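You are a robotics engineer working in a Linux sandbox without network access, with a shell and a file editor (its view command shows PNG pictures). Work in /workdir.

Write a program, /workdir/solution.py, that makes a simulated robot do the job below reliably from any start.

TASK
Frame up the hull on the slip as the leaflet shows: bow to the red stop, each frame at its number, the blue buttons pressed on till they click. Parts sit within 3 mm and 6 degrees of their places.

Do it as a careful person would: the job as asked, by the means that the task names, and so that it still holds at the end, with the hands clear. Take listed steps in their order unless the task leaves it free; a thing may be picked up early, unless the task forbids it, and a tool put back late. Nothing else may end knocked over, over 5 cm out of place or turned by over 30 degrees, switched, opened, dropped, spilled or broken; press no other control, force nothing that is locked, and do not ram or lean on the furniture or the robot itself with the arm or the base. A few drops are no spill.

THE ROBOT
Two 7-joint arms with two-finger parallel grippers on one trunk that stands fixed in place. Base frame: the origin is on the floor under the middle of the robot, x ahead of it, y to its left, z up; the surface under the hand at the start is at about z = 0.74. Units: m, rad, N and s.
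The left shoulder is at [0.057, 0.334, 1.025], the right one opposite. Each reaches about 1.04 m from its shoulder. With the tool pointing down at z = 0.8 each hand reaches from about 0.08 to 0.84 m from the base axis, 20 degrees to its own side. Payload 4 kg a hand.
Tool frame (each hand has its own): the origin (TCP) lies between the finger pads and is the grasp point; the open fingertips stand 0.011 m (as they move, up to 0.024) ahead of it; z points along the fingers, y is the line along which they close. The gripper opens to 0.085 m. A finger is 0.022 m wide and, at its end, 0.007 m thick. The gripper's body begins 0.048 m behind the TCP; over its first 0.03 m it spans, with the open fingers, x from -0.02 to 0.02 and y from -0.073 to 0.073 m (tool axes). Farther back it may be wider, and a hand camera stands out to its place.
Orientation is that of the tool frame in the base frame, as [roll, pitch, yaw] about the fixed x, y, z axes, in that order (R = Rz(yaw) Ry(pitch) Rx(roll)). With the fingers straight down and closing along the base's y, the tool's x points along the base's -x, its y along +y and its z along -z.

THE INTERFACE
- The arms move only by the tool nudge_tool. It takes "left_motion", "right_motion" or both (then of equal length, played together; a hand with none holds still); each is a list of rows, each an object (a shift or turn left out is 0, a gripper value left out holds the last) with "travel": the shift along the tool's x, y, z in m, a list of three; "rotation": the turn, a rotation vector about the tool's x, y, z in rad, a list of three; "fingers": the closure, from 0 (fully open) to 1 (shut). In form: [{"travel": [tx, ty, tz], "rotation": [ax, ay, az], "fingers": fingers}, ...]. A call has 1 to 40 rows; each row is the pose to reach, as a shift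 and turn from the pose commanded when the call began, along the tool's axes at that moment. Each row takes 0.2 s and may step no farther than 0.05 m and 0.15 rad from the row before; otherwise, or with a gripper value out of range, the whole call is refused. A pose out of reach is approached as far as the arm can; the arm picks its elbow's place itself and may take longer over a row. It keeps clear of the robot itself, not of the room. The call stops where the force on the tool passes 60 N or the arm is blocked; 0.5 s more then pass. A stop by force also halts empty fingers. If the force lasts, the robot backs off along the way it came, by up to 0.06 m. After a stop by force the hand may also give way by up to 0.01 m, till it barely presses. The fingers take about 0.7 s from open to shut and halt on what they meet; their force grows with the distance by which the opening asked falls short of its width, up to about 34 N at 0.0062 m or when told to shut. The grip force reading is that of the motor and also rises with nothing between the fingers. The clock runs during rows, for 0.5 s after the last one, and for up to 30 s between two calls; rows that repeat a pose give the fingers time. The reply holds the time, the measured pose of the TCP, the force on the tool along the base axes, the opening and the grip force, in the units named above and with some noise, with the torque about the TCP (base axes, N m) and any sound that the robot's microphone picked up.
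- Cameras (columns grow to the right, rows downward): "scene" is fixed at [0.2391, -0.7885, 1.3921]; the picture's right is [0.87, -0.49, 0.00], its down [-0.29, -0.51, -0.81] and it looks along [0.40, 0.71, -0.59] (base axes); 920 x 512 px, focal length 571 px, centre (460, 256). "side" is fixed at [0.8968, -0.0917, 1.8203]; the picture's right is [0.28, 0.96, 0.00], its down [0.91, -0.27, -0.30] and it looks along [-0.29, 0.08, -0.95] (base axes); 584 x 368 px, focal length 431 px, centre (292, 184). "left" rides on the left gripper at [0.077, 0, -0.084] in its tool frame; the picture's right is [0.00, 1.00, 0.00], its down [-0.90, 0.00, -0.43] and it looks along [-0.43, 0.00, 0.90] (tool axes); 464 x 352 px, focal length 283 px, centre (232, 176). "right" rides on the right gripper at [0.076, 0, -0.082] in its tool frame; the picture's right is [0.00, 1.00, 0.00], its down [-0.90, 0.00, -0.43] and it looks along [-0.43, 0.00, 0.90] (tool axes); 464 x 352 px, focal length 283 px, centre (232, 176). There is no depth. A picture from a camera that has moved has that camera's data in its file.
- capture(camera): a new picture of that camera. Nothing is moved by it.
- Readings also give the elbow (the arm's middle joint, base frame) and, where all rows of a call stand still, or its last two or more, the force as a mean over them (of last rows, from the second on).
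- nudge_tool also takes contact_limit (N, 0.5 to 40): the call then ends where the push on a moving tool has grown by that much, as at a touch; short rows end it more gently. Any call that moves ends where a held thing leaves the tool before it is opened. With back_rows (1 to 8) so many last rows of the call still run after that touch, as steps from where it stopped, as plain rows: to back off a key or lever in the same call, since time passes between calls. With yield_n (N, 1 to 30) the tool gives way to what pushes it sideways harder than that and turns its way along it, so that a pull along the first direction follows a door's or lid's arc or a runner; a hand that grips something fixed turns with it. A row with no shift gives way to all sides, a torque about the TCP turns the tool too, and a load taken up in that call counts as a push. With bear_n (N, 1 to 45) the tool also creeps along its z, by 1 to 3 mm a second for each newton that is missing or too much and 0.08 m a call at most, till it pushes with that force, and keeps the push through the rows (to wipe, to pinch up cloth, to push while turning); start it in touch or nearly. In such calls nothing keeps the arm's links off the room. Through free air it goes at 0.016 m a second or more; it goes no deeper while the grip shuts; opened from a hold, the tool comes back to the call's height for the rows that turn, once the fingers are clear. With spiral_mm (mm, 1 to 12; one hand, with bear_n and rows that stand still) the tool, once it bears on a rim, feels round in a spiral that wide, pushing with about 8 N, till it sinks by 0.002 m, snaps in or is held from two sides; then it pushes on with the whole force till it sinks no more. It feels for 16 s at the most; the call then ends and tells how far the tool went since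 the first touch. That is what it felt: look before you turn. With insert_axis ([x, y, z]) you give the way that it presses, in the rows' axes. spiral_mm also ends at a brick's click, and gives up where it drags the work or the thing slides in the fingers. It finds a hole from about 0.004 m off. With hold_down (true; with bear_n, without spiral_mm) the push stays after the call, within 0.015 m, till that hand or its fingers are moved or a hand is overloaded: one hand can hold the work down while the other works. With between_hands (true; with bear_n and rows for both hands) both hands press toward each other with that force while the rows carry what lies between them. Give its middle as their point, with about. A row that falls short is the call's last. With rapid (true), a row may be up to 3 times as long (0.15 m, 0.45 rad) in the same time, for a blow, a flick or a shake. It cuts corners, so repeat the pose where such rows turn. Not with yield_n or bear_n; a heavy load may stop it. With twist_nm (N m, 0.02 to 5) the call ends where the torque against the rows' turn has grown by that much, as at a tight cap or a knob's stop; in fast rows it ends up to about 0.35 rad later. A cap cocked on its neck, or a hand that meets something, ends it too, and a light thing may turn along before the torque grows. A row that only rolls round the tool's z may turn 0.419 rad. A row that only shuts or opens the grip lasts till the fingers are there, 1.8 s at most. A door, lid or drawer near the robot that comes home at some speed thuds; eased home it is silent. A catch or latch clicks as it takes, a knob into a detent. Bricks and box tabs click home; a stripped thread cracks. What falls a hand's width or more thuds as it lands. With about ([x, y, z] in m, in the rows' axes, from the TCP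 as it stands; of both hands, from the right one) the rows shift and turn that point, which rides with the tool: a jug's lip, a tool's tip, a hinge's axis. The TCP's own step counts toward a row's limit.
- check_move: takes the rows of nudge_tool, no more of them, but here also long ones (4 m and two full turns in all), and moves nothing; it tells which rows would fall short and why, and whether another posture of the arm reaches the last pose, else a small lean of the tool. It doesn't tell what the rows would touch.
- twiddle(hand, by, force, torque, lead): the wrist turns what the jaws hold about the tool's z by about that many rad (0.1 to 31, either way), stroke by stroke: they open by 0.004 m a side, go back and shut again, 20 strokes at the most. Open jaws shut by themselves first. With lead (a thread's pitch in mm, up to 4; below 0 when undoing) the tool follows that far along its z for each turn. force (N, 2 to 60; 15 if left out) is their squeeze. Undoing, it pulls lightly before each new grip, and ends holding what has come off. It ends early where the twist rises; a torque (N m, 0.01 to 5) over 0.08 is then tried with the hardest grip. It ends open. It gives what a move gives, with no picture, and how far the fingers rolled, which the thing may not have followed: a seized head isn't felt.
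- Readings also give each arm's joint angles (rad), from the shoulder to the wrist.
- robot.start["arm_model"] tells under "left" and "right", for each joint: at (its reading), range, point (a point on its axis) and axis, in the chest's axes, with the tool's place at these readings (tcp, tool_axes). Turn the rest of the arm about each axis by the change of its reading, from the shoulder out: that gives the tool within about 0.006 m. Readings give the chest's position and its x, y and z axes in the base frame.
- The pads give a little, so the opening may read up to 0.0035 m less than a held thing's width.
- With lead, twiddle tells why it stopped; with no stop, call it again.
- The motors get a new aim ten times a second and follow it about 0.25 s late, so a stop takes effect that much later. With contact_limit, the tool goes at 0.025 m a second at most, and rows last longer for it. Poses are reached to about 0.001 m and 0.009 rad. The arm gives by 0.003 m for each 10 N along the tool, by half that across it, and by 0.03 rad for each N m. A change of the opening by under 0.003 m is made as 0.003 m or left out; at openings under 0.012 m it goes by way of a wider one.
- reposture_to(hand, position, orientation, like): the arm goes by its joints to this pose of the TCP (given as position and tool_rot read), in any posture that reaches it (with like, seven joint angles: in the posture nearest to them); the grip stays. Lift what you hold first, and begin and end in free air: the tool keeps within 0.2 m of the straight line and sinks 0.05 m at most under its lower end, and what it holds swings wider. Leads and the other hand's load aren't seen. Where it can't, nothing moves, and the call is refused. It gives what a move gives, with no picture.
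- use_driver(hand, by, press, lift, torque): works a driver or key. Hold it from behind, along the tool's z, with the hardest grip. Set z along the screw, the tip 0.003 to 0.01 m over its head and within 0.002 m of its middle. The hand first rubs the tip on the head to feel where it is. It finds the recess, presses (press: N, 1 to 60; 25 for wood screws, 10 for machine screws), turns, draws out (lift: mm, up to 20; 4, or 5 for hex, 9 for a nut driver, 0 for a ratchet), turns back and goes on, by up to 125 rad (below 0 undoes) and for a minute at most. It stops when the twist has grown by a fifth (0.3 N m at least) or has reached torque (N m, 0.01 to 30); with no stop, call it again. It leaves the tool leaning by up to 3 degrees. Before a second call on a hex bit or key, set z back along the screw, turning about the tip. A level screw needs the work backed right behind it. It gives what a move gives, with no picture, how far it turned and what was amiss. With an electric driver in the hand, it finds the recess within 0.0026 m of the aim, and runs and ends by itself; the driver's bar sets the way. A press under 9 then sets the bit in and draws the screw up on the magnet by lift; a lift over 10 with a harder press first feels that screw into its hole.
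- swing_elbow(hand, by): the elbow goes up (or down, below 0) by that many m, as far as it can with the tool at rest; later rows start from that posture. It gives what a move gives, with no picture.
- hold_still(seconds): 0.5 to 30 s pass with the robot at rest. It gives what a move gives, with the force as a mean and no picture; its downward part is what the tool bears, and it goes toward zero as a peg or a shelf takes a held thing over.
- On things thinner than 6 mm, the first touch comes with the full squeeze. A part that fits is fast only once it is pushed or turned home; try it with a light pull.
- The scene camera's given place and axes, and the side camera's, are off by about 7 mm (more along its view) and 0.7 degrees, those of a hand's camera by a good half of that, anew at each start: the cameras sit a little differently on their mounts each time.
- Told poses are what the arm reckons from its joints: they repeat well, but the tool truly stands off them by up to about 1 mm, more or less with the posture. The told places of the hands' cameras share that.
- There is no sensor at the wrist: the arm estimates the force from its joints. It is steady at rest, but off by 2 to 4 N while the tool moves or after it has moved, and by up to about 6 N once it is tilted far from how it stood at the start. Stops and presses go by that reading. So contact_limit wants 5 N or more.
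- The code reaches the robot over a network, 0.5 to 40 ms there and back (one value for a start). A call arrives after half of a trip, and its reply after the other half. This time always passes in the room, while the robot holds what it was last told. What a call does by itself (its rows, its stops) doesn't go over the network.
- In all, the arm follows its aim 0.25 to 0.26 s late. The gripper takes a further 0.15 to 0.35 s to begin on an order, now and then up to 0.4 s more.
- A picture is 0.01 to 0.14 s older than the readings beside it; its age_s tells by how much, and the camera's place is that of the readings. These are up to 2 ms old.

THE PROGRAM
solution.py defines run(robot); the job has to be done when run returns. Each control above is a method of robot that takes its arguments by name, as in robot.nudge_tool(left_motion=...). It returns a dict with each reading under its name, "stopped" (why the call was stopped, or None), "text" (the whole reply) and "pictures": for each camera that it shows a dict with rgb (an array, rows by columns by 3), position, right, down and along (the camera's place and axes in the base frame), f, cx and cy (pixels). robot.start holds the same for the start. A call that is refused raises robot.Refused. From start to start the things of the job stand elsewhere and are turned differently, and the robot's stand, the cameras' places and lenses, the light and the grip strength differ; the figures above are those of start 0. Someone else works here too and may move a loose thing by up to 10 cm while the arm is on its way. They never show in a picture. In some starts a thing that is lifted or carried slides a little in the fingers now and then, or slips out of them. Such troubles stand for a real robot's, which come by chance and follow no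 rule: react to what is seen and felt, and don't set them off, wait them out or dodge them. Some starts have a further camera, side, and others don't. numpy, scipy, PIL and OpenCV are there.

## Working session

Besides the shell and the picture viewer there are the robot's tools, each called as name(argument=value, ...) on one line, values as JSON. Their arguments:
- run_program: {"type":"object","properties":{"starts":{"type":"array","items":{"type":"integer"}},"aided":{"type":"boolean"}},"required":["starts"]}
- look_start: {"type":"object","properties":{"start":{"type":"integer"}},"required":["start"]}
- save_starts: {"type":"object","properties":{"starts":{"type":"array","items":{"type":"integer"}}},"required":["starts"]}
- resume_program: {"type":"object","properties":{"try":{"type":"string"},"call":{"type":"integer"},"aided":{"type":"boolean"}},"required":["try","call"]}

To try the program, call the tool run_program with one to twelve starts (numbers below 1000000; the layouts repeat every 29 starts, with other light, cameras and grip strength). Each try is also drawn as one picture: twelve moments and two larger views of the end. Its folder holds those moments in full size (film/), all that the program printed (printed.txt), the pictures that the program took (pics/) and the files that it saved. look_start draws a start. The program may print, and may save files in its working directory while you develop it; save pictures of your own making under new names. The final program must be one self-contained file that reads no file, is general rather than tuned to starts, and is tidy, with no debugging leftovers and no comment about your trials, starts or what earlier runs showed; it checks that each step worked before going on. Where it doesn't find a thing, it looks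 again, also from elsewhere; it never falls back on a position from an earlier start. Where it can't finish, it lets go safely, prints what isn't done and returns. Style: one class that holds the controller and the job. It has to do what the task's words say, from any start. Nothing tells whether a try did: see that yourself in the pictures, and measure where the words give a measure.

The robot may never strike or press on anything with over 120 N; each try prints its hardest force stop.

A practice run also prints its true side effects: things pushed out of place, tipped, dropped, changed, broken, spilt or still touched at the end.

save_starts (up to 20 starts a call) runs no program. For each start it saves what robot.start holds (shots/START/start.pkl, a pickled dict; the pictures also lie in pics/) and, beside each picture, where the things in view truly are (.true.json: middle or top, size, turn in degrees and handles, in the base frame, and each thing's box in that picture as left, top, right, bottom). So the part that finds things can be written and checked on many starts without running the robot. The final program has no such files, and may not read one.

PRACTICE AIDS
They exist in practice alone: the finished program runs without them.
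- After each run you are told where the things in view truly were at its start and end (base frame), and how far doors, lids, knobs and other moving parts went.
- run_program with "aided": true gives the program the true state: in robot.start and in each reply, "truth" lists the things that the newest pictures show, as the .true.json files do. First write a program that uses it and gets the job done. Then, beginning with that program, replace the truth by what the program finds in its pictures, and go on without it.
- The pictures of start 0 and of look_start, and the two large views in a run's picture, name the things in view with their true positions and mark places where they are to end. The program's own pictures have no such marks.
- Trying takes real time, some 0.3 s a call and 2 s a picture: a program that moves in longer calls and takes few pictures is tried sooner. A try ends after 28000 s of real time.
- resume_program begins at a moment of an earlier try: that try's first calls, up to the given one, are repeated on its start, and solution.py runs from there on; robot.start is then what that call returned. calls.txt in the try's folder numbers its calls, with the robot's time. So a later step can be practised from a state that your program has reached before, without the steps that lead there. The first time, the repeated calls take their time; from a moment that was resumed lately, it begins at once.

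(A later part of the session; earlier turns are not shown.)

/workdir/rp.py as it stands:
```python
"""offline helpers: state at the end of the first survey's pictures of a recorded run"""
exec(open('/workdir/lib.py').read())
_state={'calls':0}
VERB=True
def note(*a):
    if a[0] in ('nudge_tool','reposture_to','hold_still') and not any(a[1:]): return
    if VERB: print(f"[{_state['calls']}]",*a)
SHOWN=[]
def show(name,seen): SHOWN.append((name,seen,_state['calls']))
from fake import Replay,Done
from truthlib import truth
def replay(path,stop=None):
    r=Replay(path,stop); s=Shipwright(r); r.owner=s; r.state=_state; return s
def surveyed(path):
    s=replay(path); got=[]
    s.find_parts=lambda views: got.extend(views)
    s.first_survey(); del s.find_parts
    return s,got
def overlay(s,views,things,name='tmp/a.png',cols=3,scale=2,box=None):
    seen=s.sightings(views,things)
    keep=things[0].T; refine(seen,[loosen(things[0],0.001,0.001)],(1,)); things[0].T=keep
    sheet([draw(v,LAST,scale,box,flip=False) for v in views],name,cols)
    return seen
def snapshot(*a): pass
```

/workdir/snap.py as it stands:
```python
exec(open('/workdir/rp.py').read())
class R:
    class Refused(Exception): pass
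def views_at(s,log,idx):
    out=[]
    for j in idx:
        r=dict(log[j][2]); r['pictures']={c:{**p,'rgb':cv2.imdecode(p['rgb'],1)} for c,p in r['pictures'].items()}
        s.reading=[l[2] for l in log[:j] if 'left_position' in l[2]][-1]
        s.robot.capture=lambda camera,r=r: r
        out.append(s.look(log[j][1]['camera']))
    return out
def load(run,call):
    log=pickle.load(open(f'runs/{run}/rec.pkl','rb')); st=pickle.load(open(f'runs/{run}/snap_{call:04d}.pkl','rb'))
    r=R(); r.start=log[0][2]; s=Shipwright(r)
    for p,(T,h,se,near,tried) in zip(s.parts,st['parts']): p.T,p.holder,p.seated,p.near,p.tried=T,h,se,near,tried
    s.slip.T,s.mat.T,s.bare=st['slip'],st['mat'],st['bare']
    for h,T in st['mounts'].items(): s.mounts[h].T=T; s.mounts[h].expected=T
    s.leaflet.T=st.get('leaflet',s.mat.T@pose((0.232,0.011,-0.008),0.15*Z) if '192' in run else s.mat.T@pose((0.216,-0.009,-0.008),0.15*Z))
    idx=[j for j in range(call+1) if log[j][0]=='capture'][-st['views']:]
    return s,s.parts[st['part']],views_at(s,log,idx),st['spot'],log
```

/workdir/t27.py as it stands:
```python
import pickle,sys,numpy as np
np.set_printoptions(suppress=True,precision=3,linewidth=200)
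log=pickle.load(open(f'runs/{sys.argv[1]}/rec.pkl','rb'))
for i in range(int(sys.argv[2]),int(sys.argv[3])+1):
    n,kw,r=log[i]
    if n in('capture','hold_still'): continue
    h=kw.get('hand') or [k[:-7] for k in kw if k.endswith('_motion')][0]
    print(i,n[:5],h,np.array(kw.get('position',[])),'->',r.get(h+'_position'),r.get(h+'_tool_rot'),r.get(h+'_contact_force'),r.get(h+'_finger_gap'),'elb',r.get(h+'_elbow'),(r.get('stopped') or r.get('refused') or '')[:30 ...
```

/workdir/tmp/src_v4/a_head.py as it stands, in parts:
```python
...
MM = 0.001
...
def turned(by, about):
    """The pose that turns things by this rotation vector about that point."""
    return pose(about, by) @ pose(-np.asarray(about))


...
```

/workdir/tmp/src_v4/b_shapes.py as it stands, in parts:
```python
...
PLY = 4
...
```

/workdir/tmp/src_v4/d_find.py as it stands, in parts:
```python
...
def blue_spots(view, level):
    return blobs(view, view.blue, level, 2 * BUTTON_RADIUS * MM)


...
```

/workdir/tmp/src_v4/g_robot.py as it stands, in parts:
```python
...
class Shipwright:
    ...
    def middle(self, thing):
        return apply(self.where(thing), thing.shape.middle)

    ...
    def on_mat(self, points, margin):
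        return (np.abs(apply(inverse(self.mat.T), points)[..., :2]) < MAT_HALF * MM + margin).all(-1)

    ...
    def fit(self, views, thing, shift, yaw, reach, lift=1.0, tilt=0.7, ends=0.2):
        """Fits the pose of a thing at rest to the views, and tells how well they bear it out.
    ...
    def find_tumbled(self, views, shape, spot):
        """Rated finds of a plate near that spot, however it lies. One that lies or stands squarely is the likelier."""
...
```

View /workdir/tmp/a.png

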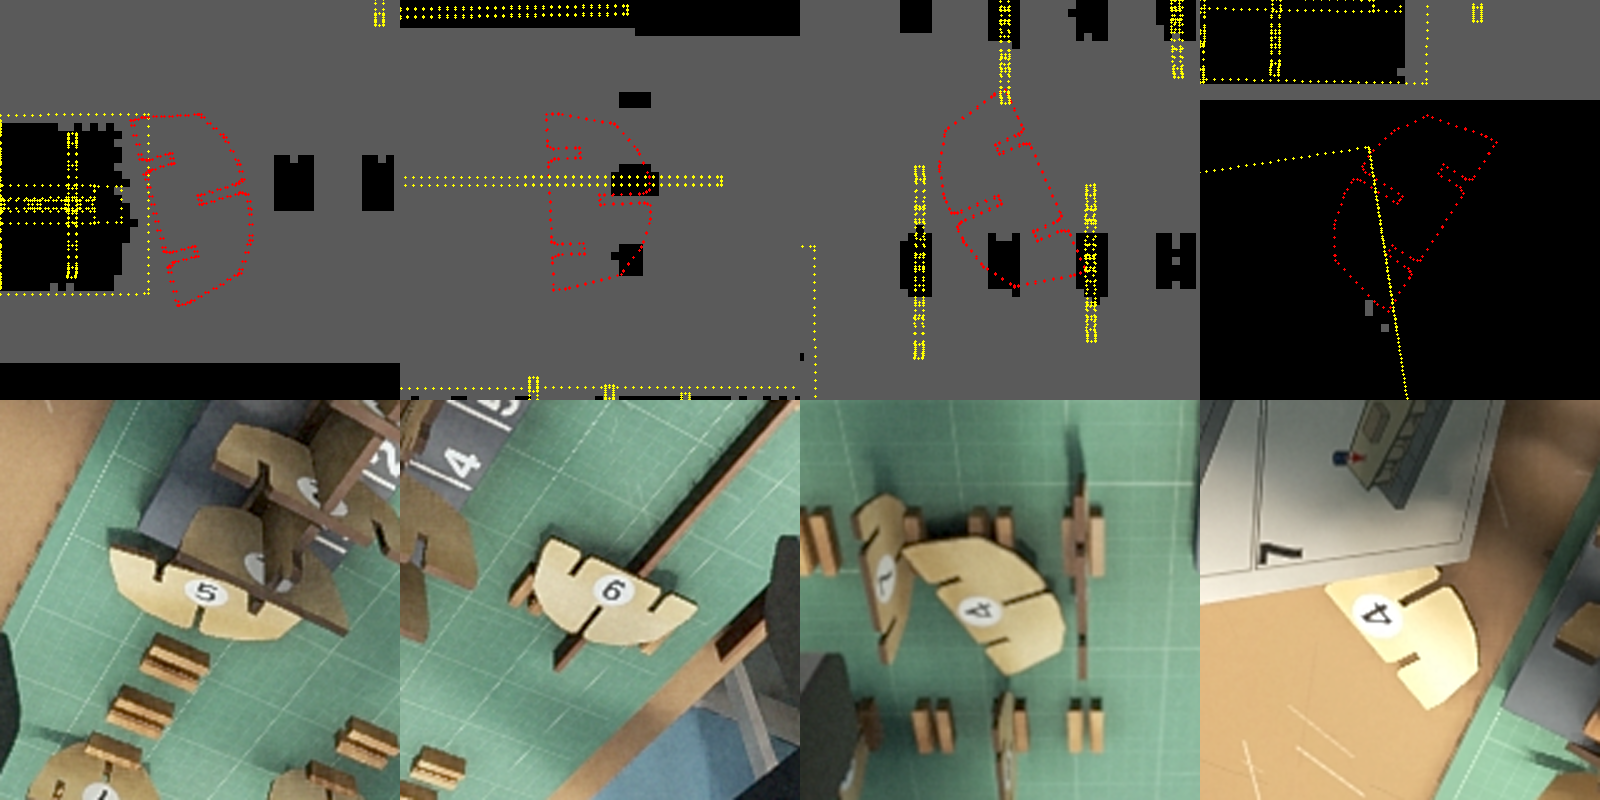

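```bash
cd /workdir && awk -F'[][]' '$2>=935 && $2<=1200' runs/020_start241/printed.txt | grep -v "tumbled\|in hand\|observe" | cut -c1-170 | head -50; grep -n "found.*button" runs/020_start241/printed.txt | head -20
```

```text
[936] pinched 0.0281 [-2.4, 1.5, 1.8] [-0.1 -0.2  0.   0.5 -5.1 -0. ]
[938] DROP fore deck 0.02 0.60 [ 0.603 -0.257  0.9  ] thud
[955]   found fore deck 0.80 [ 0.603 -0.259  0.752] [-0.  0. -1.]
[955] takes 12 [0. 0. 0. 0. 0.]
[955] ===== fore deck right cost 0.9 2184.1
[964] close look fore deck 0.77 (0.77 0.71) [-0.2  0.2  1.3 -2.3 -8.6 -0.7]
[967] close look fore deck 0.77 (0.77 0.56) [-0.2 -0.  -0.6  4.6 11.3 -1.5]
[971] pinched 0.0651 [-3.2, -1.3, 8.5] [-0.5 -0.7 -5.6  6.1  3.5  0.3]
[972] nudge_tool stopped in row 5 (right hand): the held thing left the tool; the commanded pose is now the measured one 
[991]   found fore deck 0.79 [ 0.603 -0.256  0.752] [-0.  0. -1.]
[991] takes 12 [0.6 0.6 0.6 0.6 0.6]
[991] ===== fore deck right cost 1.5 2270.7
[1000] close look fore deck 0.84 (0.84 0.81) [ 0.3 -0.   0.8  0.1  1.3  0. ]
[1003] close look fore deck 0.83 (0.83 0.79) [-0.3  0.2 -0.1  1.1  0.6 -0.1]
[1005] pinched 0.0648 [-2.9, -1.5, 8.1] [-0.1  1.4 -6.  -1.1  3.8  5.4]
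[1006] nudge_tool stopped in row 4 (right hand): the held thing left the tool; the commanded pose is now the measured one 
[1025]   found fore deck 0.79 [ 0.604 -0.253  0.752] [-0.  0. -1.]
[1025] takes 12 [0.6 0.6 0.6 0.6 1.2]
[1025] ===== fore deck right cost 1.5 2346.4
[1034] close look fore deck 0.82 (0.82 0.81) [-0.2  0.1  0.5 -6.7 -4.3 -0.6]
[1037] close look fore deck 0.82 (0.82 0.76) [ 0.   0.1  0.2 -8.  -2.3  0.6]
[1042] pinched 0.0725 [-1.3, 0.9, 3.9] [-0.2  0.3 -0.7  4.7 -6.   3.2]
[1054] pinched 0.0 [-3.4, 0.0, -0.7] [-0.2  0.3  0.2 -4.  -1.4 -0.7]
[1083]   found fore deck 0.81 [ 0.481 -0.139  0.759] [0. 0. 1.]
[1083] ===== fore deck left cost 0.0 2497.6
[1091] close look fore deck 0.74 (0.74 0.51) [-0.5 -0.6 -1.5  2.4  0.5 -1.4]
[1094] close look fore deck 0.72 (0.72 0.43) [ 0.1  0.  -0.3  2.4  0.7  0.3]
[1097] pinched 0.0259 [-5.0, -2.6, -1.0] [-0.2 -0.2 -0.1 -0.8  1.2 -3.2]
[1108] aimed [-0.1 -0.2 16.8] [ 3.1  3.8 -3.6]
[1109] lowered [ 0.2 -0.1  0.2] [-3.1, -2.2, 0.6]
[1114] seated fore deck 0.73 1.7 mm 0.2 deg
[1127] examine [0.47 0.27 0.67 0.67 0.67] [ 0.358 -0.188  0.749] [ 1.     0.009 -0.005]
[1127] ends [[0.68, 0.39, 0.02], [0.21, 0.22, 0.02], [0.2, 0.18, 0.02]]
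[1127] ===== aft button left cost 1.5 2605.6
[1136] close look aft button 0.77 (0.77 0.71) [-0.5 -0.5  1.6  2.2  7.9  0. ]
[1139] close look aft button 0.70 (0.70 0.61) [-0.4  0.2 -0.2  7.3  7.2  0.3]
[1143] pinched 0.0166 [-1.9, -1.0, 1.6] [-0.3 -0.2 -0.7 -2.9 -4.1 -2. ]
[1148] DROP aft button 0.98 0.17 [ 0.616 -0.053  0.877] None
[1168]   found aft button 5.5 [ 0.617 -0.068  0.848]
[1177] examine [ 0.19  0.66  0.66  0.17 -0.03] [ 0.618 -0.067  0.843] [ 0.082 -0.997 -0.006]
[1177] ends [[0.65, 0.03, 0.02], [0.58, 0.66, 0.0], [0.51, 0.08, 0.02]]
[1177] ===== aft button right cost 1.9 2739.0
[1183] close look aft button 0.54 (0.54 0.46) [ 1.1  0.4  0.5 11.7 -0.1 -0.1]
[1186] close look aft button 0.54 (0.54 0.46) [-0.1 -0.2 -0.1 -4.3 -0.2 -0.2]
[1189] pinched 0.0166 [-2.8, -1.4, 2.1] [ 2.8 -0.5 -1.8  2.   2.4  4.6]
[1194] NO WATCH
[1198] aimed [-0.3 -0.2 12.3] [0.9 0.4 1.4]
[1199] nudge_tool stopped in row 8 (right hand): the force on the tool changed by as much as was asked; the commanded pose now lies on the row's line, as far along as the
[1199] lowered [1.6 0.8 6.5] [-2.5, 0.9, 3.0]
20:[44]   found aft button 0.7 [ 0.358 -0.188  0.752]
21:[44]   found fore button 0.2 [0.592 0.238 0.752]
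334:[1168]   found aft button 5.5 [ 0.617 -0.068  0.848]
378:[1254]   found fore button 1.7 [0.742 0.143 0.824]
383:[1279]   found fore button 1.0 [0.775 0.089 0.744]
```

```bash
cd /workdir && python t27.py 020_start241 965 972 | cut -c1-200;  python t27.py 020_start241 1001 1006 | cut -c1-200; python t27.py 020_start241 1038 1060 | cut -c1-200; ls runs/020_start241/ | grep -E "fit_(09[5-9]|10[0-6])"
```

```text
965 nudge right [] -> [0.6035, -0.2786, 0.9069] [3.138, 0.351, -1.566] [-1.0, 0.5, -1.3] 0.081 elb [0.329, -0.361, 1.347] 
966 nudge right [] -> [0.6032, -0.2779, 0.7824] [3.14, 0.358, -1.564] [-0.5, 0.7, 0.6] 0.081 elb [0.3811, -0.373, 1.2929] 
968 nudge right [] -> [0.604, -0.2787, 0.7839] [3.136, 0.351, -1.567] [-1.6, 1.1, 0.4] 0.081 elb [0.381, -0.3701, 1.2941] 
969 nudge right [] -> [0.6032, -0.2778, 0.784] [-3.138, 0.346, -1.564] [-0.2, 0.5, 0.8] 0.081 elb [0.3789, -0.3688, 1.296] 
970 nudge right [] -> [0.603, -0.278, 0.7722] [-3.14, 0.346, -1.564] [-1.5, 0.6, 0.1] 0.081 elb [0.3851, -0.37, 1.2889] 
971 nudge right [] -> [0.604, -0.2795, 0.7781] [-3.135, 0.345, -1.564] [-3.2, -1.3, 8.5] 0.0651 elb [0.3818, -0.3709, 1.2931] 
972 nudge right [] -> [0.6033, -0.2781, 0.7889] [-3.136, 0.347, -1.561] [-0.9, 0.0, -1.1] 0.0281 elb [0.3771, -0.3689, 1.298] stopped in row 5 (right hand):
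1001 nudge right [] -> [0.6032, -0.2747, 0.9069] [-3.142, -0.351, 1.567] [-2.4, 2.0, 0.4] 0.081 elb [0.3271, -0.3649, 1.3479] 
1002 nudge right [] -> [0.603, -0.2747, 0.7817] [-3.14, -0.351, 1.567] [-1.9, 0.4, -0.5] 0.081 elb [0.3802, -0.3749, 1.2939] 
1004 nudge right [] -> [0.6039, -0.2756, 0.7731] [-3.142, -0.351, 1.567] [-2.6, 0.0, 0.6] 0.081 elb [0.384, -0.377, 1.289] 
1005 nudge right [] -> [0.6046, -0.2769, 0.7782] [-3.14, -0.353, 1.56] [-2.9, -1.5, 8.1] 0.0648 elb [0.3818, -0.3771, 1.2908] 
1006 nudge right [] -> [0.6034, -0.2753, 0.7868] [-3.14, -0.349, 1.563] [-0.5, -0.3, -2.5] 0.0281 elb [0.3779, -0.3749, 1.297] stopped in row 4 (right hand):
1038 nudge right [] -> [0.6049, -0.2649, 0.7827] [3.123, -0.333, -1.561] [-2.1, 1.7, 2.1] 0.081 elb [0.3801, -0.2292, 1.2791] 
1039 nudge right [] -> [0.6024, -0.2658, 0.7826] [3.124, -0.344, -1.555] [-1.3, 0.8, 0.6] 0.081 elb [0.3781, -0.2271, 1.28] 
1040 nudge right [] -> [0.6048, -0.2655, 0.7835] [3.124, -0.342, -1.564] [-0.4, 1.1, 2.3] 0.081 elb [0.379, -0.2269, 1.2791] 
1041 nudge right [] -> [0.6029, -0.2653, 0.7727] [3.128, -0.335, -1.564] [-1.5, 1.1, 1.1] 0.081 elb [0.3819, -0.2261, 1.2751] 
1042 nudge right [] -> [0.6034, -0.2649, 0.773] [3.13, -0.335, -1.564] [-1.3, 0.9, 3.9] 0.0725 elb [0.3819, -0.2261, 1.2751] 
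1043 nudge right [] -> [0.6038, -0.2645, 0.7922] [3.129, -0.337, -1.564] [-2.9, 1.3, 0.3] 0.0725 elb [0.376, -0.232, 1.285] 
1044 nudge right [] -> [0.6037, -0.2649, 0.9142] [3.121, -0.339, -1.558] [-1.7, 1.5, 0.6] 0.0725 elb [0.334, -0.2459, 1.3331] 
1045 repos right [ 0.45  -0.023  0.957] -> [0.4495, -0.0225, 0.9569] [-3.138, 1.082, -1.569] [-2.8, 0.2, -3.5] 0.0725 elb [0.294, -0.3201, 1.3748] 
1047 nudge left [] -> [0.3604, 0.56, 1.0205] [-3.141, -0.002, 0.002] [-2.9, -1.5, -0.5] 0.0444 elb [0.1219, 0.3859, 1.4369] 
1048 repos left [0.45  0.104 1.02 ] -> [0.4499, 0.1035, 1.0199] [3.14, 1.085, 1.564] [-3.5, -0.1, -1.1] 0.0444 elb [0.2451, 0.359, 1.4008] 
1049 nudge left [] -> [0.4498, 0.0555, 0.9936] [3.129, 1.078, 1.553] [-3.4, 0.8, -0.2] 0.0444 elb [0.264, 0.343, 1.3928] 
1052 nudge left [] -> [0.4497, 0.0554, 0.9941] [3.127, 1.094, 1.552] [-3.5, 0.0, -1.2] 0.0444 elb [0.2669, 0.345, 1.3911] 
1053 nudge left [] -> [0.4501, 0.0237, 0.9777] [3.129, 1.094, 1.553] [-3.3, -0.1, -0.6] 0.0444 elb [0.282, 0.3319, 1.382] 
1054 nudge left [] -> [0.4501, 0.0237, 0.9778] [3.128, 1.094, 1.553] [-3.4, 0.0, -0.7] 0.0 elb [0.282, 0.3319, 1.382] 
1055 nudge left [] -> [0.4502, 0.0238, 0.9778] [3.128, 1.094, 1.553] [-3.5, -0.1, -0.6] 0.0444 elb [0.282, 0.3319, 1.382] 
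1056 nudge left [] -> [0.451, 0.1042, 1.0186] [3.126, 1.094, 1.553] [-4.1, -1.4, -1.6] 0.0444 elb [0.248, 0.3621, 1.4001] 
1057 repos left [0.36 0.56 1.02] -> [0.3595, 0.56, 1.0198] [-3.14, 0.0, 0.002] [-2.6, -0.7, -2.5] 0.0444 elb [0.1241, 0.3819, 1.4381] 
1058 repos right [ 0.36 -0.56  1.02] -> [0.3605, -0.5602, 1.0202] [3.14, 0.004, 0.0] [-1.1, 1.8, -0.7] 0.0725 elb [0.124, -0.3841, 1.4369] 
1059 repos right [ 0.5   -0.14   0.923] -> [0.4997, -0.1399, 0.9229] [3.141, 0.004, 0.0] [-0.9, 0.1, 0.9] 0.0725 elb [0.2551, -0.255, 1.3899] 
1060 nudge right [] -> [0.5002, -0.1404, 0.8015] [3.138, -0.003, 0.0] [-1.9, 1.5, 0.9] 0.0725 elb [0.3111, -0.2288, 1.3469] 
fit_0955_seek.jpg
fit_0964_close.jpg
fit_0967_close.jpg
fit_0991_seek.jpg
fit_1000_close.jpg
fit_1003_close.jpg
fit_1025_seek.jpg
fit_1034_close.jpg
fit_1037_close.jpg
fit_1046_observe.jpg
fit_1051_observe.jpg
```

```bash
cd /workdir && cat > t29.py <<'E'
exec(open('snap.py').read())
VERB=False
s,part,views,spot,log=load('020_start241',955)
found=sorted(s.find_tumbled(views,part.shape,spot),key=lambda o:-o[0])
for sh,t in found[:12]: print(round(sh,2),s.middle(t),t.T[2,:3])
over=Record(shape=part.shape,T=found[0][1].T@turned(np.pi*X,PLY/2*MM*Z),holder=None)
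print('over',s.fit(views,over,1,1,5,1,2,ends=0.3),s.middle(over), s.mat.T[:3,3])
s,views=surveyed('runs/020_start241/rec.pkl')
for v in views:
    for h in (4,0):
        sp=blue_spots(v,s.level+h*MM); print(v.hand,h,np.round(sp[s.on_mat(sp,0.15)][:,:2],3).tolist(),end=' | ')
    print()
E
OMP_NUM_THREADS=1 python t29.py; grep -n "found .*deck.*\]$" runs/0{17,18,19,20}*/printed.txt | grep -v "\[4[0-9]\]" | cut -c1-140
```

```text
0.8 [ 0.603 -0.259  0.752] [-0.002  0.002 -1.   ]
0.8 [ 0.603 -0.259  0.752] [-0.002  0.002 -1.   ]
0.78 [ 0.603 -0.259  0.767] [-0.002 -0.005  1.   ]
0.78 [ 0.603 -0.259  0.767] [-0.002 -0.005  1.   ]
0.78 [ 0.603 -0.259  0.767] [-0.002 -0.005  1.   ]
0.78 [ 0.603 -0.259  0.767] [-0.002 -0.005  1.   ]
0.78 [ 0.603 -0.259  0.767] [-0.002 -0.005  1.   ]
0.78 [ 0.603 -0.259  0.767] [-0.002 -0.005  1.   ]
0.76 [ 0.603 -0.259  0.752] [-0.003  0.004 -1.   ]
0.76 [ 0.603 -0.259  0.752] [-0.003  0.004 -1.   ]
0.01 [ 0.64  -0.362  0.761] [-0.116  0.717 -0.687]
-0.01 [ 0.685 -0.373  0.771] [-0.102  0.719  0.688]
over 0.7790934839763052 [ 0.603 -0.259  0.767] [0.515 0.065 0.748]
runs/017_start145/printed.txt:40:[131]   found aft deck 0.80 [ 0.523 -0.303  0.767] [ -0.1   0.2 -90. ]
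runs/017_start145/printed.txt:41:[131]   found fore deck 0.75 [ 0.729 -0.335  0.761] [ 5.6  7.2 18.5]
runs/017_start145/printed.txt:56:[158]   found aft deck 0.80 [ 0.523 -0.303  0.766] [ -0.3   0.4 -90. ]
runs/017_start145/printed.txt:57:[158]   found fore deck 0.75 [ 0.729 -0.335  0.761] [ 5.1  7.2 18.5]
runs/017_start145/printed.txt:69:[172]   found aft deck 0.80 [ 0.523 -0.303  0.766] [ -0.5   0.3 -90. ]
runs/017_start145/printed.txt:70:[172]   found fore deck 0.74 [ 0.73  -0.335  0.761] [ 5.1  7.1 18.6]
runs/017_start145/printed.txt:82:[186]   found aft deck 0.77 [ 0.523 -0.303  0.766] [ -0.5   0.4 -89.9]
runs/017_start145/printed.txt:83:[186]   found fore deck 0.74 [ 0.73  -0.335  0.761] [ 5.2  7.2 18.5]
runs/017_start145/printed.txt:99:[213]   found aft deck 0.79 [ 0.523 -0.303  0.766] [ -0.1   0.2 -89.9]
runs/017_start145/printed.txt:100:[213]   found fore deck 0.74 [ 0.729 -0.335  0.76 ] [ 5.4  7.2 18.4]
runs/017_start145/printed.txt:115:[240]   found aft deck 0.81 [ 0.523 -0.303  0.767] [ -0.1   0.2 -90. ]
runs/017_start145/printed.txt:116:[240]   found fore deck 0.75 [ 0.73  -0.335  0.761] [ 5.4  7.2 18.5]
runs/017_start145/printed.txt:128:[254]   found aft deck 0.80 [ 0.523 -0.303  0.767] [ -0.2   0.1 -89.9]
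runs/017_start145/printed.txt:129:[254]   found fore deck 0.72 [ 0.73  -0.335  0.761] [ 5.4  7.2 18.5]
runs/017_start145/printed.txt:141:[268]   found aft deck 0.76 [ 0.523 -0.303  0.767] [ -0.3   0.2 -89.9]
runs/017_start145/printed.txt:142:[268]   found fore deck 0.72 [ 0.73  -0.335  0.76 ] [ 5.4  7.4 18.4]
runs/017_start145/printed.txt:160:[303]   found aft deck 0.82 [ 0.523 -0.303  0.766] [ -0.3   0.4 -90. ]
runs/017_start145/printed.txt:161:[303]   found fore deck 0.75 [ 0.729 -0.335  0.76 ] [ 5.4  7.3 18.5]
runs/017_start145/printed.txt:173:[317]   found aft deck 0.80 [ 0.523 -0.303  0.766] [ -0.3   0.3 -90. ]
runs/017_start145/printed.txt:174:[317]   found fore deck 0.74 [ 0.73  -0.335  0.76 ] [ 5.3  7.3 18.5]
runs/017_start145/printed.txt:185:[331]   found aft deck 0.76 [ 0.523 -0.303  0.766] [ -0.3   0.4 -90. ]
runs/017_start145/printed.txt:186:[331]   found fore deck 0.72 [ 0.73  -0.335  0.76 ] [ 5.4  7.4 18.5]
runs/017_start145/printed.txt:198:[345]   found aft deck 0.75 [ 0.523 -0.303  0.766] [ -0.3   0.4 -90.1]
runs/017_start145/printed.txt:199:[345]   found fore deck 0.71 [ 0.73  -0.335  0.76 ] [ 5.5  7.3 18.5]
runs/017_start145/printed.txt:212:[365]   found aft deck 0.79 [ 0.523 -0.303  0.766] [ -0.1   0.4 -90. ]
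runs/017_start145/printed.txt:213:[365]   found fore deck 0.74 [ 0.73  -0.335  0.76 ] [ 5.3  7.1 18.5]
runs/017_start145/printed.txt:225:[379]   found aft deck 0.77 [ 0.523 -0.303  0.766] [ -0.    0.1 -90. ]
runs/017_start145/printed.txt:226:[379]   found fore deck 0.73 [ 0.73  -0.335  0.76 ] [ 5.3  7.1 18.5]
runs/017_start145/printed.txt:238:[393]   found aft deck 0.77 [ 0.523 -0.303  0.766] [ -0.2   0.1 -90. ]
runs/017_start145/printed.txt:239:[393]   found fore deck 0.74 [ 0.73  -0.335  0.76 ] [ 5.3  7.3 18.5]
runs/017_start145/printed.txt:250:[407]   found aft deck 0.77 [ 0.523 -0.303  0.766] [ -0.2   0.2 -90. ]
runs/017_start145/printed.txt:251:[407]   found fore deck 0.74 [ 0.73  -0.335  0.76 ] [ 5.7  7.2 18.4]
runs/017_start145/printed.txt:264:[427]   found aft deck 0.80 [ 0.523 -0.303  0.767] [ -0.2   0.2 -90. ]
runs/017_start145/printed.txt:265:[427]   found fore deck 0.76 [ 0.729 -0.335  0.761] [ 5.8  7.4 18.5]
runs/017_start145/printed.txt:277:[441]   found aft deck 0.79 [ 0.523 -0.303  0.766] [ -0.3   0.2 -90. ]
runs/017_start145/printed.txt:278:[441]   found fore deck 0.74 [ 0.729 -0.335  0.761] [ 5.7  7.3 18.6]
runs/017_start145/printed.txt:290:[455]   found aft deck 0.75 [ 0.523 -0.303  0.766] [ -0.4   0.2 -90. ]
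runs/017_start145/printed.txt:291:[455]   found fore deck 0.72 [ 0.73  -0.335  0.76 ] [ 5.8  7.3 18.5]
runs/017_start145/printed.txt:302:[469]   found aft deck 0.74 [ 0.523 -0.303  0.766] [ -0.3   0.3 -90.1]
runs/017_start145/printed.txt:303:[469]   found fore deck 0.71 [ 0.729 -0.335  0.761] [ 5.8  7.2 18.5]
runs/017_start145/printed.txt:316:[489]   found aft deck 0.79 [ 0.523 -0.303  0.767] [ -0.1   0.2 -90. ]
runs/017_start145/printed.txt:317:[489]   found fore deck 0.75 [ 0.73  -0.335  0.76 ] [ 5.6  7.3 18.5]
runs/017_start145/printed.txt:329:[503]   found aft deck 0.79 [ 0.523 -0.303  0.767] [ -0.1   0.  -90. ]
runs/017_start145/printed.txt:330:[503]   found fore deck 0.73 [ 0.73  -0.335  0.76 ] [ 5.6  7.2 18.5]
runs/017_start145/printed.txt:342:[517]   found aft deck 0.77 [ 0.523 -0.303  0.767] [ -0.2   0.1 -90. ]
runs/017_start145/printed.txt:343:[517]   found fore deck 0.74 [ 0.73  -0.335  0.76 ] [ 5.6  7.3 18.5]
runs/017_start145/printed.txt:355:[531]   found aft deck 0.77 [ 0.523 -0.303  0.767] [ -0.3   0.1 -90. ]
runs/017_start145/printed.txt:356:[531]   found fore deck 0.74 [ 0.73  -0.335  0.76 ] [ 5.7  7.3 18.5]
runs/017_start180/printed.txt:70:[233]   found aft deck 0.83 [ 0.372 -0.353  0.766] [  0.2  -0.1 -90. ]
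runs/017_start180/printed.txt:71:[233]   found fore deck 0.75 [ 0.535 -0.367  0.765] [ 11.    5.9 120.2]
runs/017_start180/printed.txt:82:[253]   found aft deck 0.81 [ 0.372 -0.353  0.766] [  0.1   0.1 -90. ]
runs/017_start180/printed.txt:83:[253]   found fore deck 0.74 [ 0.535 -0.366  0.766] [ 10.8   5.9 120.1]
runs/017_start180/printed.txt:94:[273]   found aft deck 0.82 [ 0.372 -0.353  0.766] [  0.2  -0.1 -90. ]
runs/017_start180/printed.txt:95:[273]   found fore deck 0.74 [ 0.535 -0.366  0.766] [ 10.9   5.9 120.1]
runs/017_start180/printed.txt:106:[293]   found aft deck 0.84 [ 0.372 -0.353  0.766] [  0.2  -0.1 -89.9]
runs/017_start180/printed.txt:107:[293]   found fore deck 0.75 [ 0.535 -0.367  0.765] [ 10.8   6.1 120.2]
runs/017_start180/printed.txt:118:[313]   found aft deck 0.84 [ 0.372 -0.353  0.766] [  0.1  -0.1 -90. ]
runs/017_start180/printed.txt:119:[313]   found fore deck 0.75 [ 0.535 -0.366  0.766] [ 11.1   5.8 120.3]
runs/017_start180/printed.txt:130:[333]   found aft deck 0.83 [ 0.372 -0.353  0.766] [  0.2  -0.  -90. ]
runs/017_start180/printed.txt:131:[333]   found fore deck 0.75 [ 0.535 -0.366  0.766] [ 10.9   5.9 120.1]
runs/017_start180/printed.txt:142:[353]   found aft deck 0.84 [ 0.372 -0.353  0.766] [  0.  -0. -90.]
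runs/017_start180/printed.txt:143:[353]   found fore deck 0.74 [ 0.535 -0.367  0.765] [ 11.2   5.8 120.2]
runs/017_start180/printed.txt:154:[373]   found aft deck 0.83 [ 0.372 -0.353  0.766] [  0.1   0.  -90. ]
runs/017_start180/printed.txt:155:[373]   found fore deck 0.74 [ 0.535 -0.367  0.766] [ 10.9   5.9 120.1]
runs/017_start67/printed.txt:26:[84]   found aft deck 0.85 [ 0.473 -0.253  0.767] [  0.5  -0.3 -90. ]
runs/017_start67/printed.txt:27:[84]   found fore deck 0.83 [ 0.603 -0.257  0.767] [ -0.4   0.2 -90.1]
runs/017_start67/printed.txt:160:[516]   found aft deck 0.85 [ 0.471 -0.253  0.767] [  0.3  -0.2 -89.6]
runs/017_start67/printed.txt:161:[516]   found fore deck 0.83 [ 0.603 -0.257  0.767] [ -0.4   0.5 -90.1]
runs/019_start192/printed.txt:148:[379]   found aft deck 0.79 [ 0.423 -0.403  0.766] [ -0.6   0.6 -90. ]
runs/019_start192/printed.txt:149:[379]   found fore deck 0.72 [ 0.604 -0.43   0.761] [ -4.7  10.6 -49.7]
runs/019_start192/printed.txt:165:[426]   found aft deck 0.79 [ 0.422 -0.403  0.766] [ -0.7   0.5 -89.9]
runs/019_start192/printed.txt:166:[426]   found fore deck 0.72 [ 0.604 -0.43   0.761] [ -4.7  10.6 -49.7]
runs/019_start192/printed.txt:182:[473]   found aft deck 0.79 [ 0.423 -0.403  0.766] [ -0.6   0.6 -90. ]
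runs/019_start192/printed.txt:183:[473]   found fore deck 0.72 [ 0.604 -0.43   0.761] [ -4.4  10.7 -49.5]
runs/019_start192/printed.txt:199:[523]   found aft deck 0.79 [ 0.423 -0.402  0.766] [ -0.5   0.6 -90. ]
runs/019_start192/printed.txt:200:[523]   found fore deck 0.73 [ 0.604 -0.429  0.761] [ -4.4  10.8 -49.6]
runs/019_start192/printed.txt:322:[898]   found aft deck 0.79 [ 0.423 -0.403  0.766] [ -0.7   0.7 -89.9]
runs/019_start192/printed.txt:323:[898]   found fore deck 0.71 [ 0.604 -0.43   0.761] [ -4.6  10.5 -49.7]
runs/019_start192/printed.txt:419:[1245]   found fore deck 0.71 [ 0.575 -0.144  0.851] [0.13 0.01 0.99]
runs/019_start203/printed.txt:230:[812]   found aft deck 0.61 [0.503 0.008 0.758] [ 0.    0.01 -1.  ]
runs/019_start203/printed.txt:239:[850]   found aft deck 0.61 [0.489 0.002 0.758] [ 0.  0. -1.]
runs/019_start203/printed.txt:260:[923]   found aft deck 0.59 [ 0.513 -0.01   0.758] [ 0. -0. -1.]
runs/019_start203/printed.txt:290:[1039]   found fore deck 0.84 [ 0.541 -0.182  0.758] [-0. -0.  1.]
runs/020_start230/printed.txt:179:[589]   found aft deck 0.80 [ 0.474 -0.253  0.767] [ -0.3   0.4 -90.2]
runs/020_start230/printed.txt:180:[589]   found fore deck 0.78 [ 0.637 -0.326  0.764] [ -10.3    5.6 -170.3]
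runs/020_start230/printed.txt:200:[668]   found aft deck 0.83 [ 0.473 -0.254  0.766] [ -0.3   0.1 -90. ]
runs/020_start230/printed.txt:201:[668]   found fore deck 0.79 [ 0.637 -0.327  0.764] [ -10.1    5.2 -170.2]
runs/020_start230/printed.txt:212:[708]   found aft deck 0.82 [ 0.474 -0.254  0.767] [ -0.3   0.3 -90. ]
runs/020_start230/printed.txt:213:[708]   found fore deck 0.79 [ 0.637 -0.327  0.764] [ -10.3    5.3 -170.3]
runs/020_start230/printed.txt:224:[748]   found aft deck 0.82 [ 0.473 -0.254  0.766] [ -0.4   0.2 -90. ]
runs/020_start230/printed.txt:225:[748]   found fore deck 0.79 [ 0.637 -0.327  0.764] [ -10.3    5.3 -170.3]
runs/020_start230/printed.txt:237:[783]   found aft deck 0.82 [ 0.473 -0.254  0.766] [ -0.3   0.3 -90.1]
runs/020_start230/printed.txt:238:[783]   found fore deck 0.79 [ 0.637 -0.327  0.764] [ -10.2    5.3 -170.3]
runs/020_start230/printed.txt:247:[815]   found aft deck 0.80 [ 0.473 -0.254  0.767] [ -0.3   0.3 -90.1]
runs/020_start230/printed.txt:248:[815]   found fore deck 0.76 [ 0.637 -0.327  0.764] [ -10.     5.2 -170. ]
runs/020_start230/printed.txt:356:[1157]   found aft deck 0.61 [0.468 0.082 0.77 ] [-0.02  0.2   0.98]
runs/020_start241/printed.txt:285:[955]   found fore deck 0.80 [ 0.603 -0.259  0.752] [-0.  0. -1.]
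runs/020_start241/printed.txt:294:[991]   found fore deck 0.79 [ 0.603 -0.256  0.752] [-0.  0. -1.]
runs/020_start241/printed.txt:303:[1025]   found fore deck 0.79 [ 0.604 -0.253  0.752] [-0.  0. -1.]
runs/020_start241/printed.txt:314:[1083]   found fore deck 0.81 [ 0.481 -0.139  0.759] [0. 0. 1.]
runs/020_start252/printed.txt:230:[755]   found aft deck 0.78 [ 0.473 -0.253  0.767] [-0. -0.  1.]
runs/020_start252/printed.txt:249:[824]   found fore deck 0.80 [ 0.691 -0.084  0.751] [-0.   -0.01 -1.  ]
runs/020_start252/printed.txt:256:[863]   found fore deck 0.84 [ 0.48  -0.159  0.758] [-0. -0. -1.]Traceback (most recent call last):
  File "/workdir/t29.py", line 8, in <module>
    s,views=surveyed('runs/020_start241/rec.pkl')
            ~~~~~~~~^^^^^^^^^^^^^^^^^^^^^^^^^^^^^
  File "<string>", line 15, in surveyed
  File "<string>", line 13, in replay
  File "/workdir/fake.py", line 6, in __init__
    def __init__(s,path,stop=None): s.log=pickle.load(open(path+'/rec.pkl','rb')); s.start=s.log[0][2]; s.i=0; s.stop=stop
                                                      ~~~~^^^^^^^^^^^^^^^^^^^^^^
NotADirectoryError: [Errno 20] Not a directory: 'runs/020_start241/rec.pkl/rec.pkl'
```

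```bash
cd /workdir && cat > t29.py <<'E'
exec(open('snap.py').read())
VERB=False
for run,call in (('020_start252',824),('019_start203',812)):
    s,part,views,spot,log=load(run,call)
    found=sorted(s.find_tumbled(views,part.shape,spot),key=lambda o:-o[0])
    over=Record(shape=part.shape,T=found[0][1].T@turned(np.pi*X,PLY/2*MM*Z),holder=None)
    print(run,found[0][0],'over',s.fit(views,over,1,1,5,1,2,ends=0.3),s.middle(over))
s,views=surveyed('runs/020_start241')
for v in views:
    for h in (4,):
        sp=blue_spots(v,s.level+h*MM); print(v.hand,h,np.round(sp[s.on_mat(sp,0.15)][:,:2],3).tolist(),end=' | ')
    print()
E
OMP_NUM_THREADS=1 python t29.py
```

```text
020_start252 0.7973402220065722 over 0.6135353212086443 [ 0.691 -0.084  0.765]
019_start203 0.6508020773383161 over 0.46294759159678495 [0.503 0.008 0.773]
left 4 [[0.592, 0.238], [0.357, -0.185]] | 
left 4 [[0.323, 0.632]] | 
left 4 [] | 
right 4 [[0.355, -0.318]] | 
right 4 [[0.357, -0.188]] | 
right 4 [[0.357, -0.317], [0.36, -0.19]] | 
left 4 [] | 
left 4 [[0.787, 0.168]] | 
left 4 [[0.786, 0.115]] | 
right 4 [] | 
right 4 [] | 
right 4 [] | 
```

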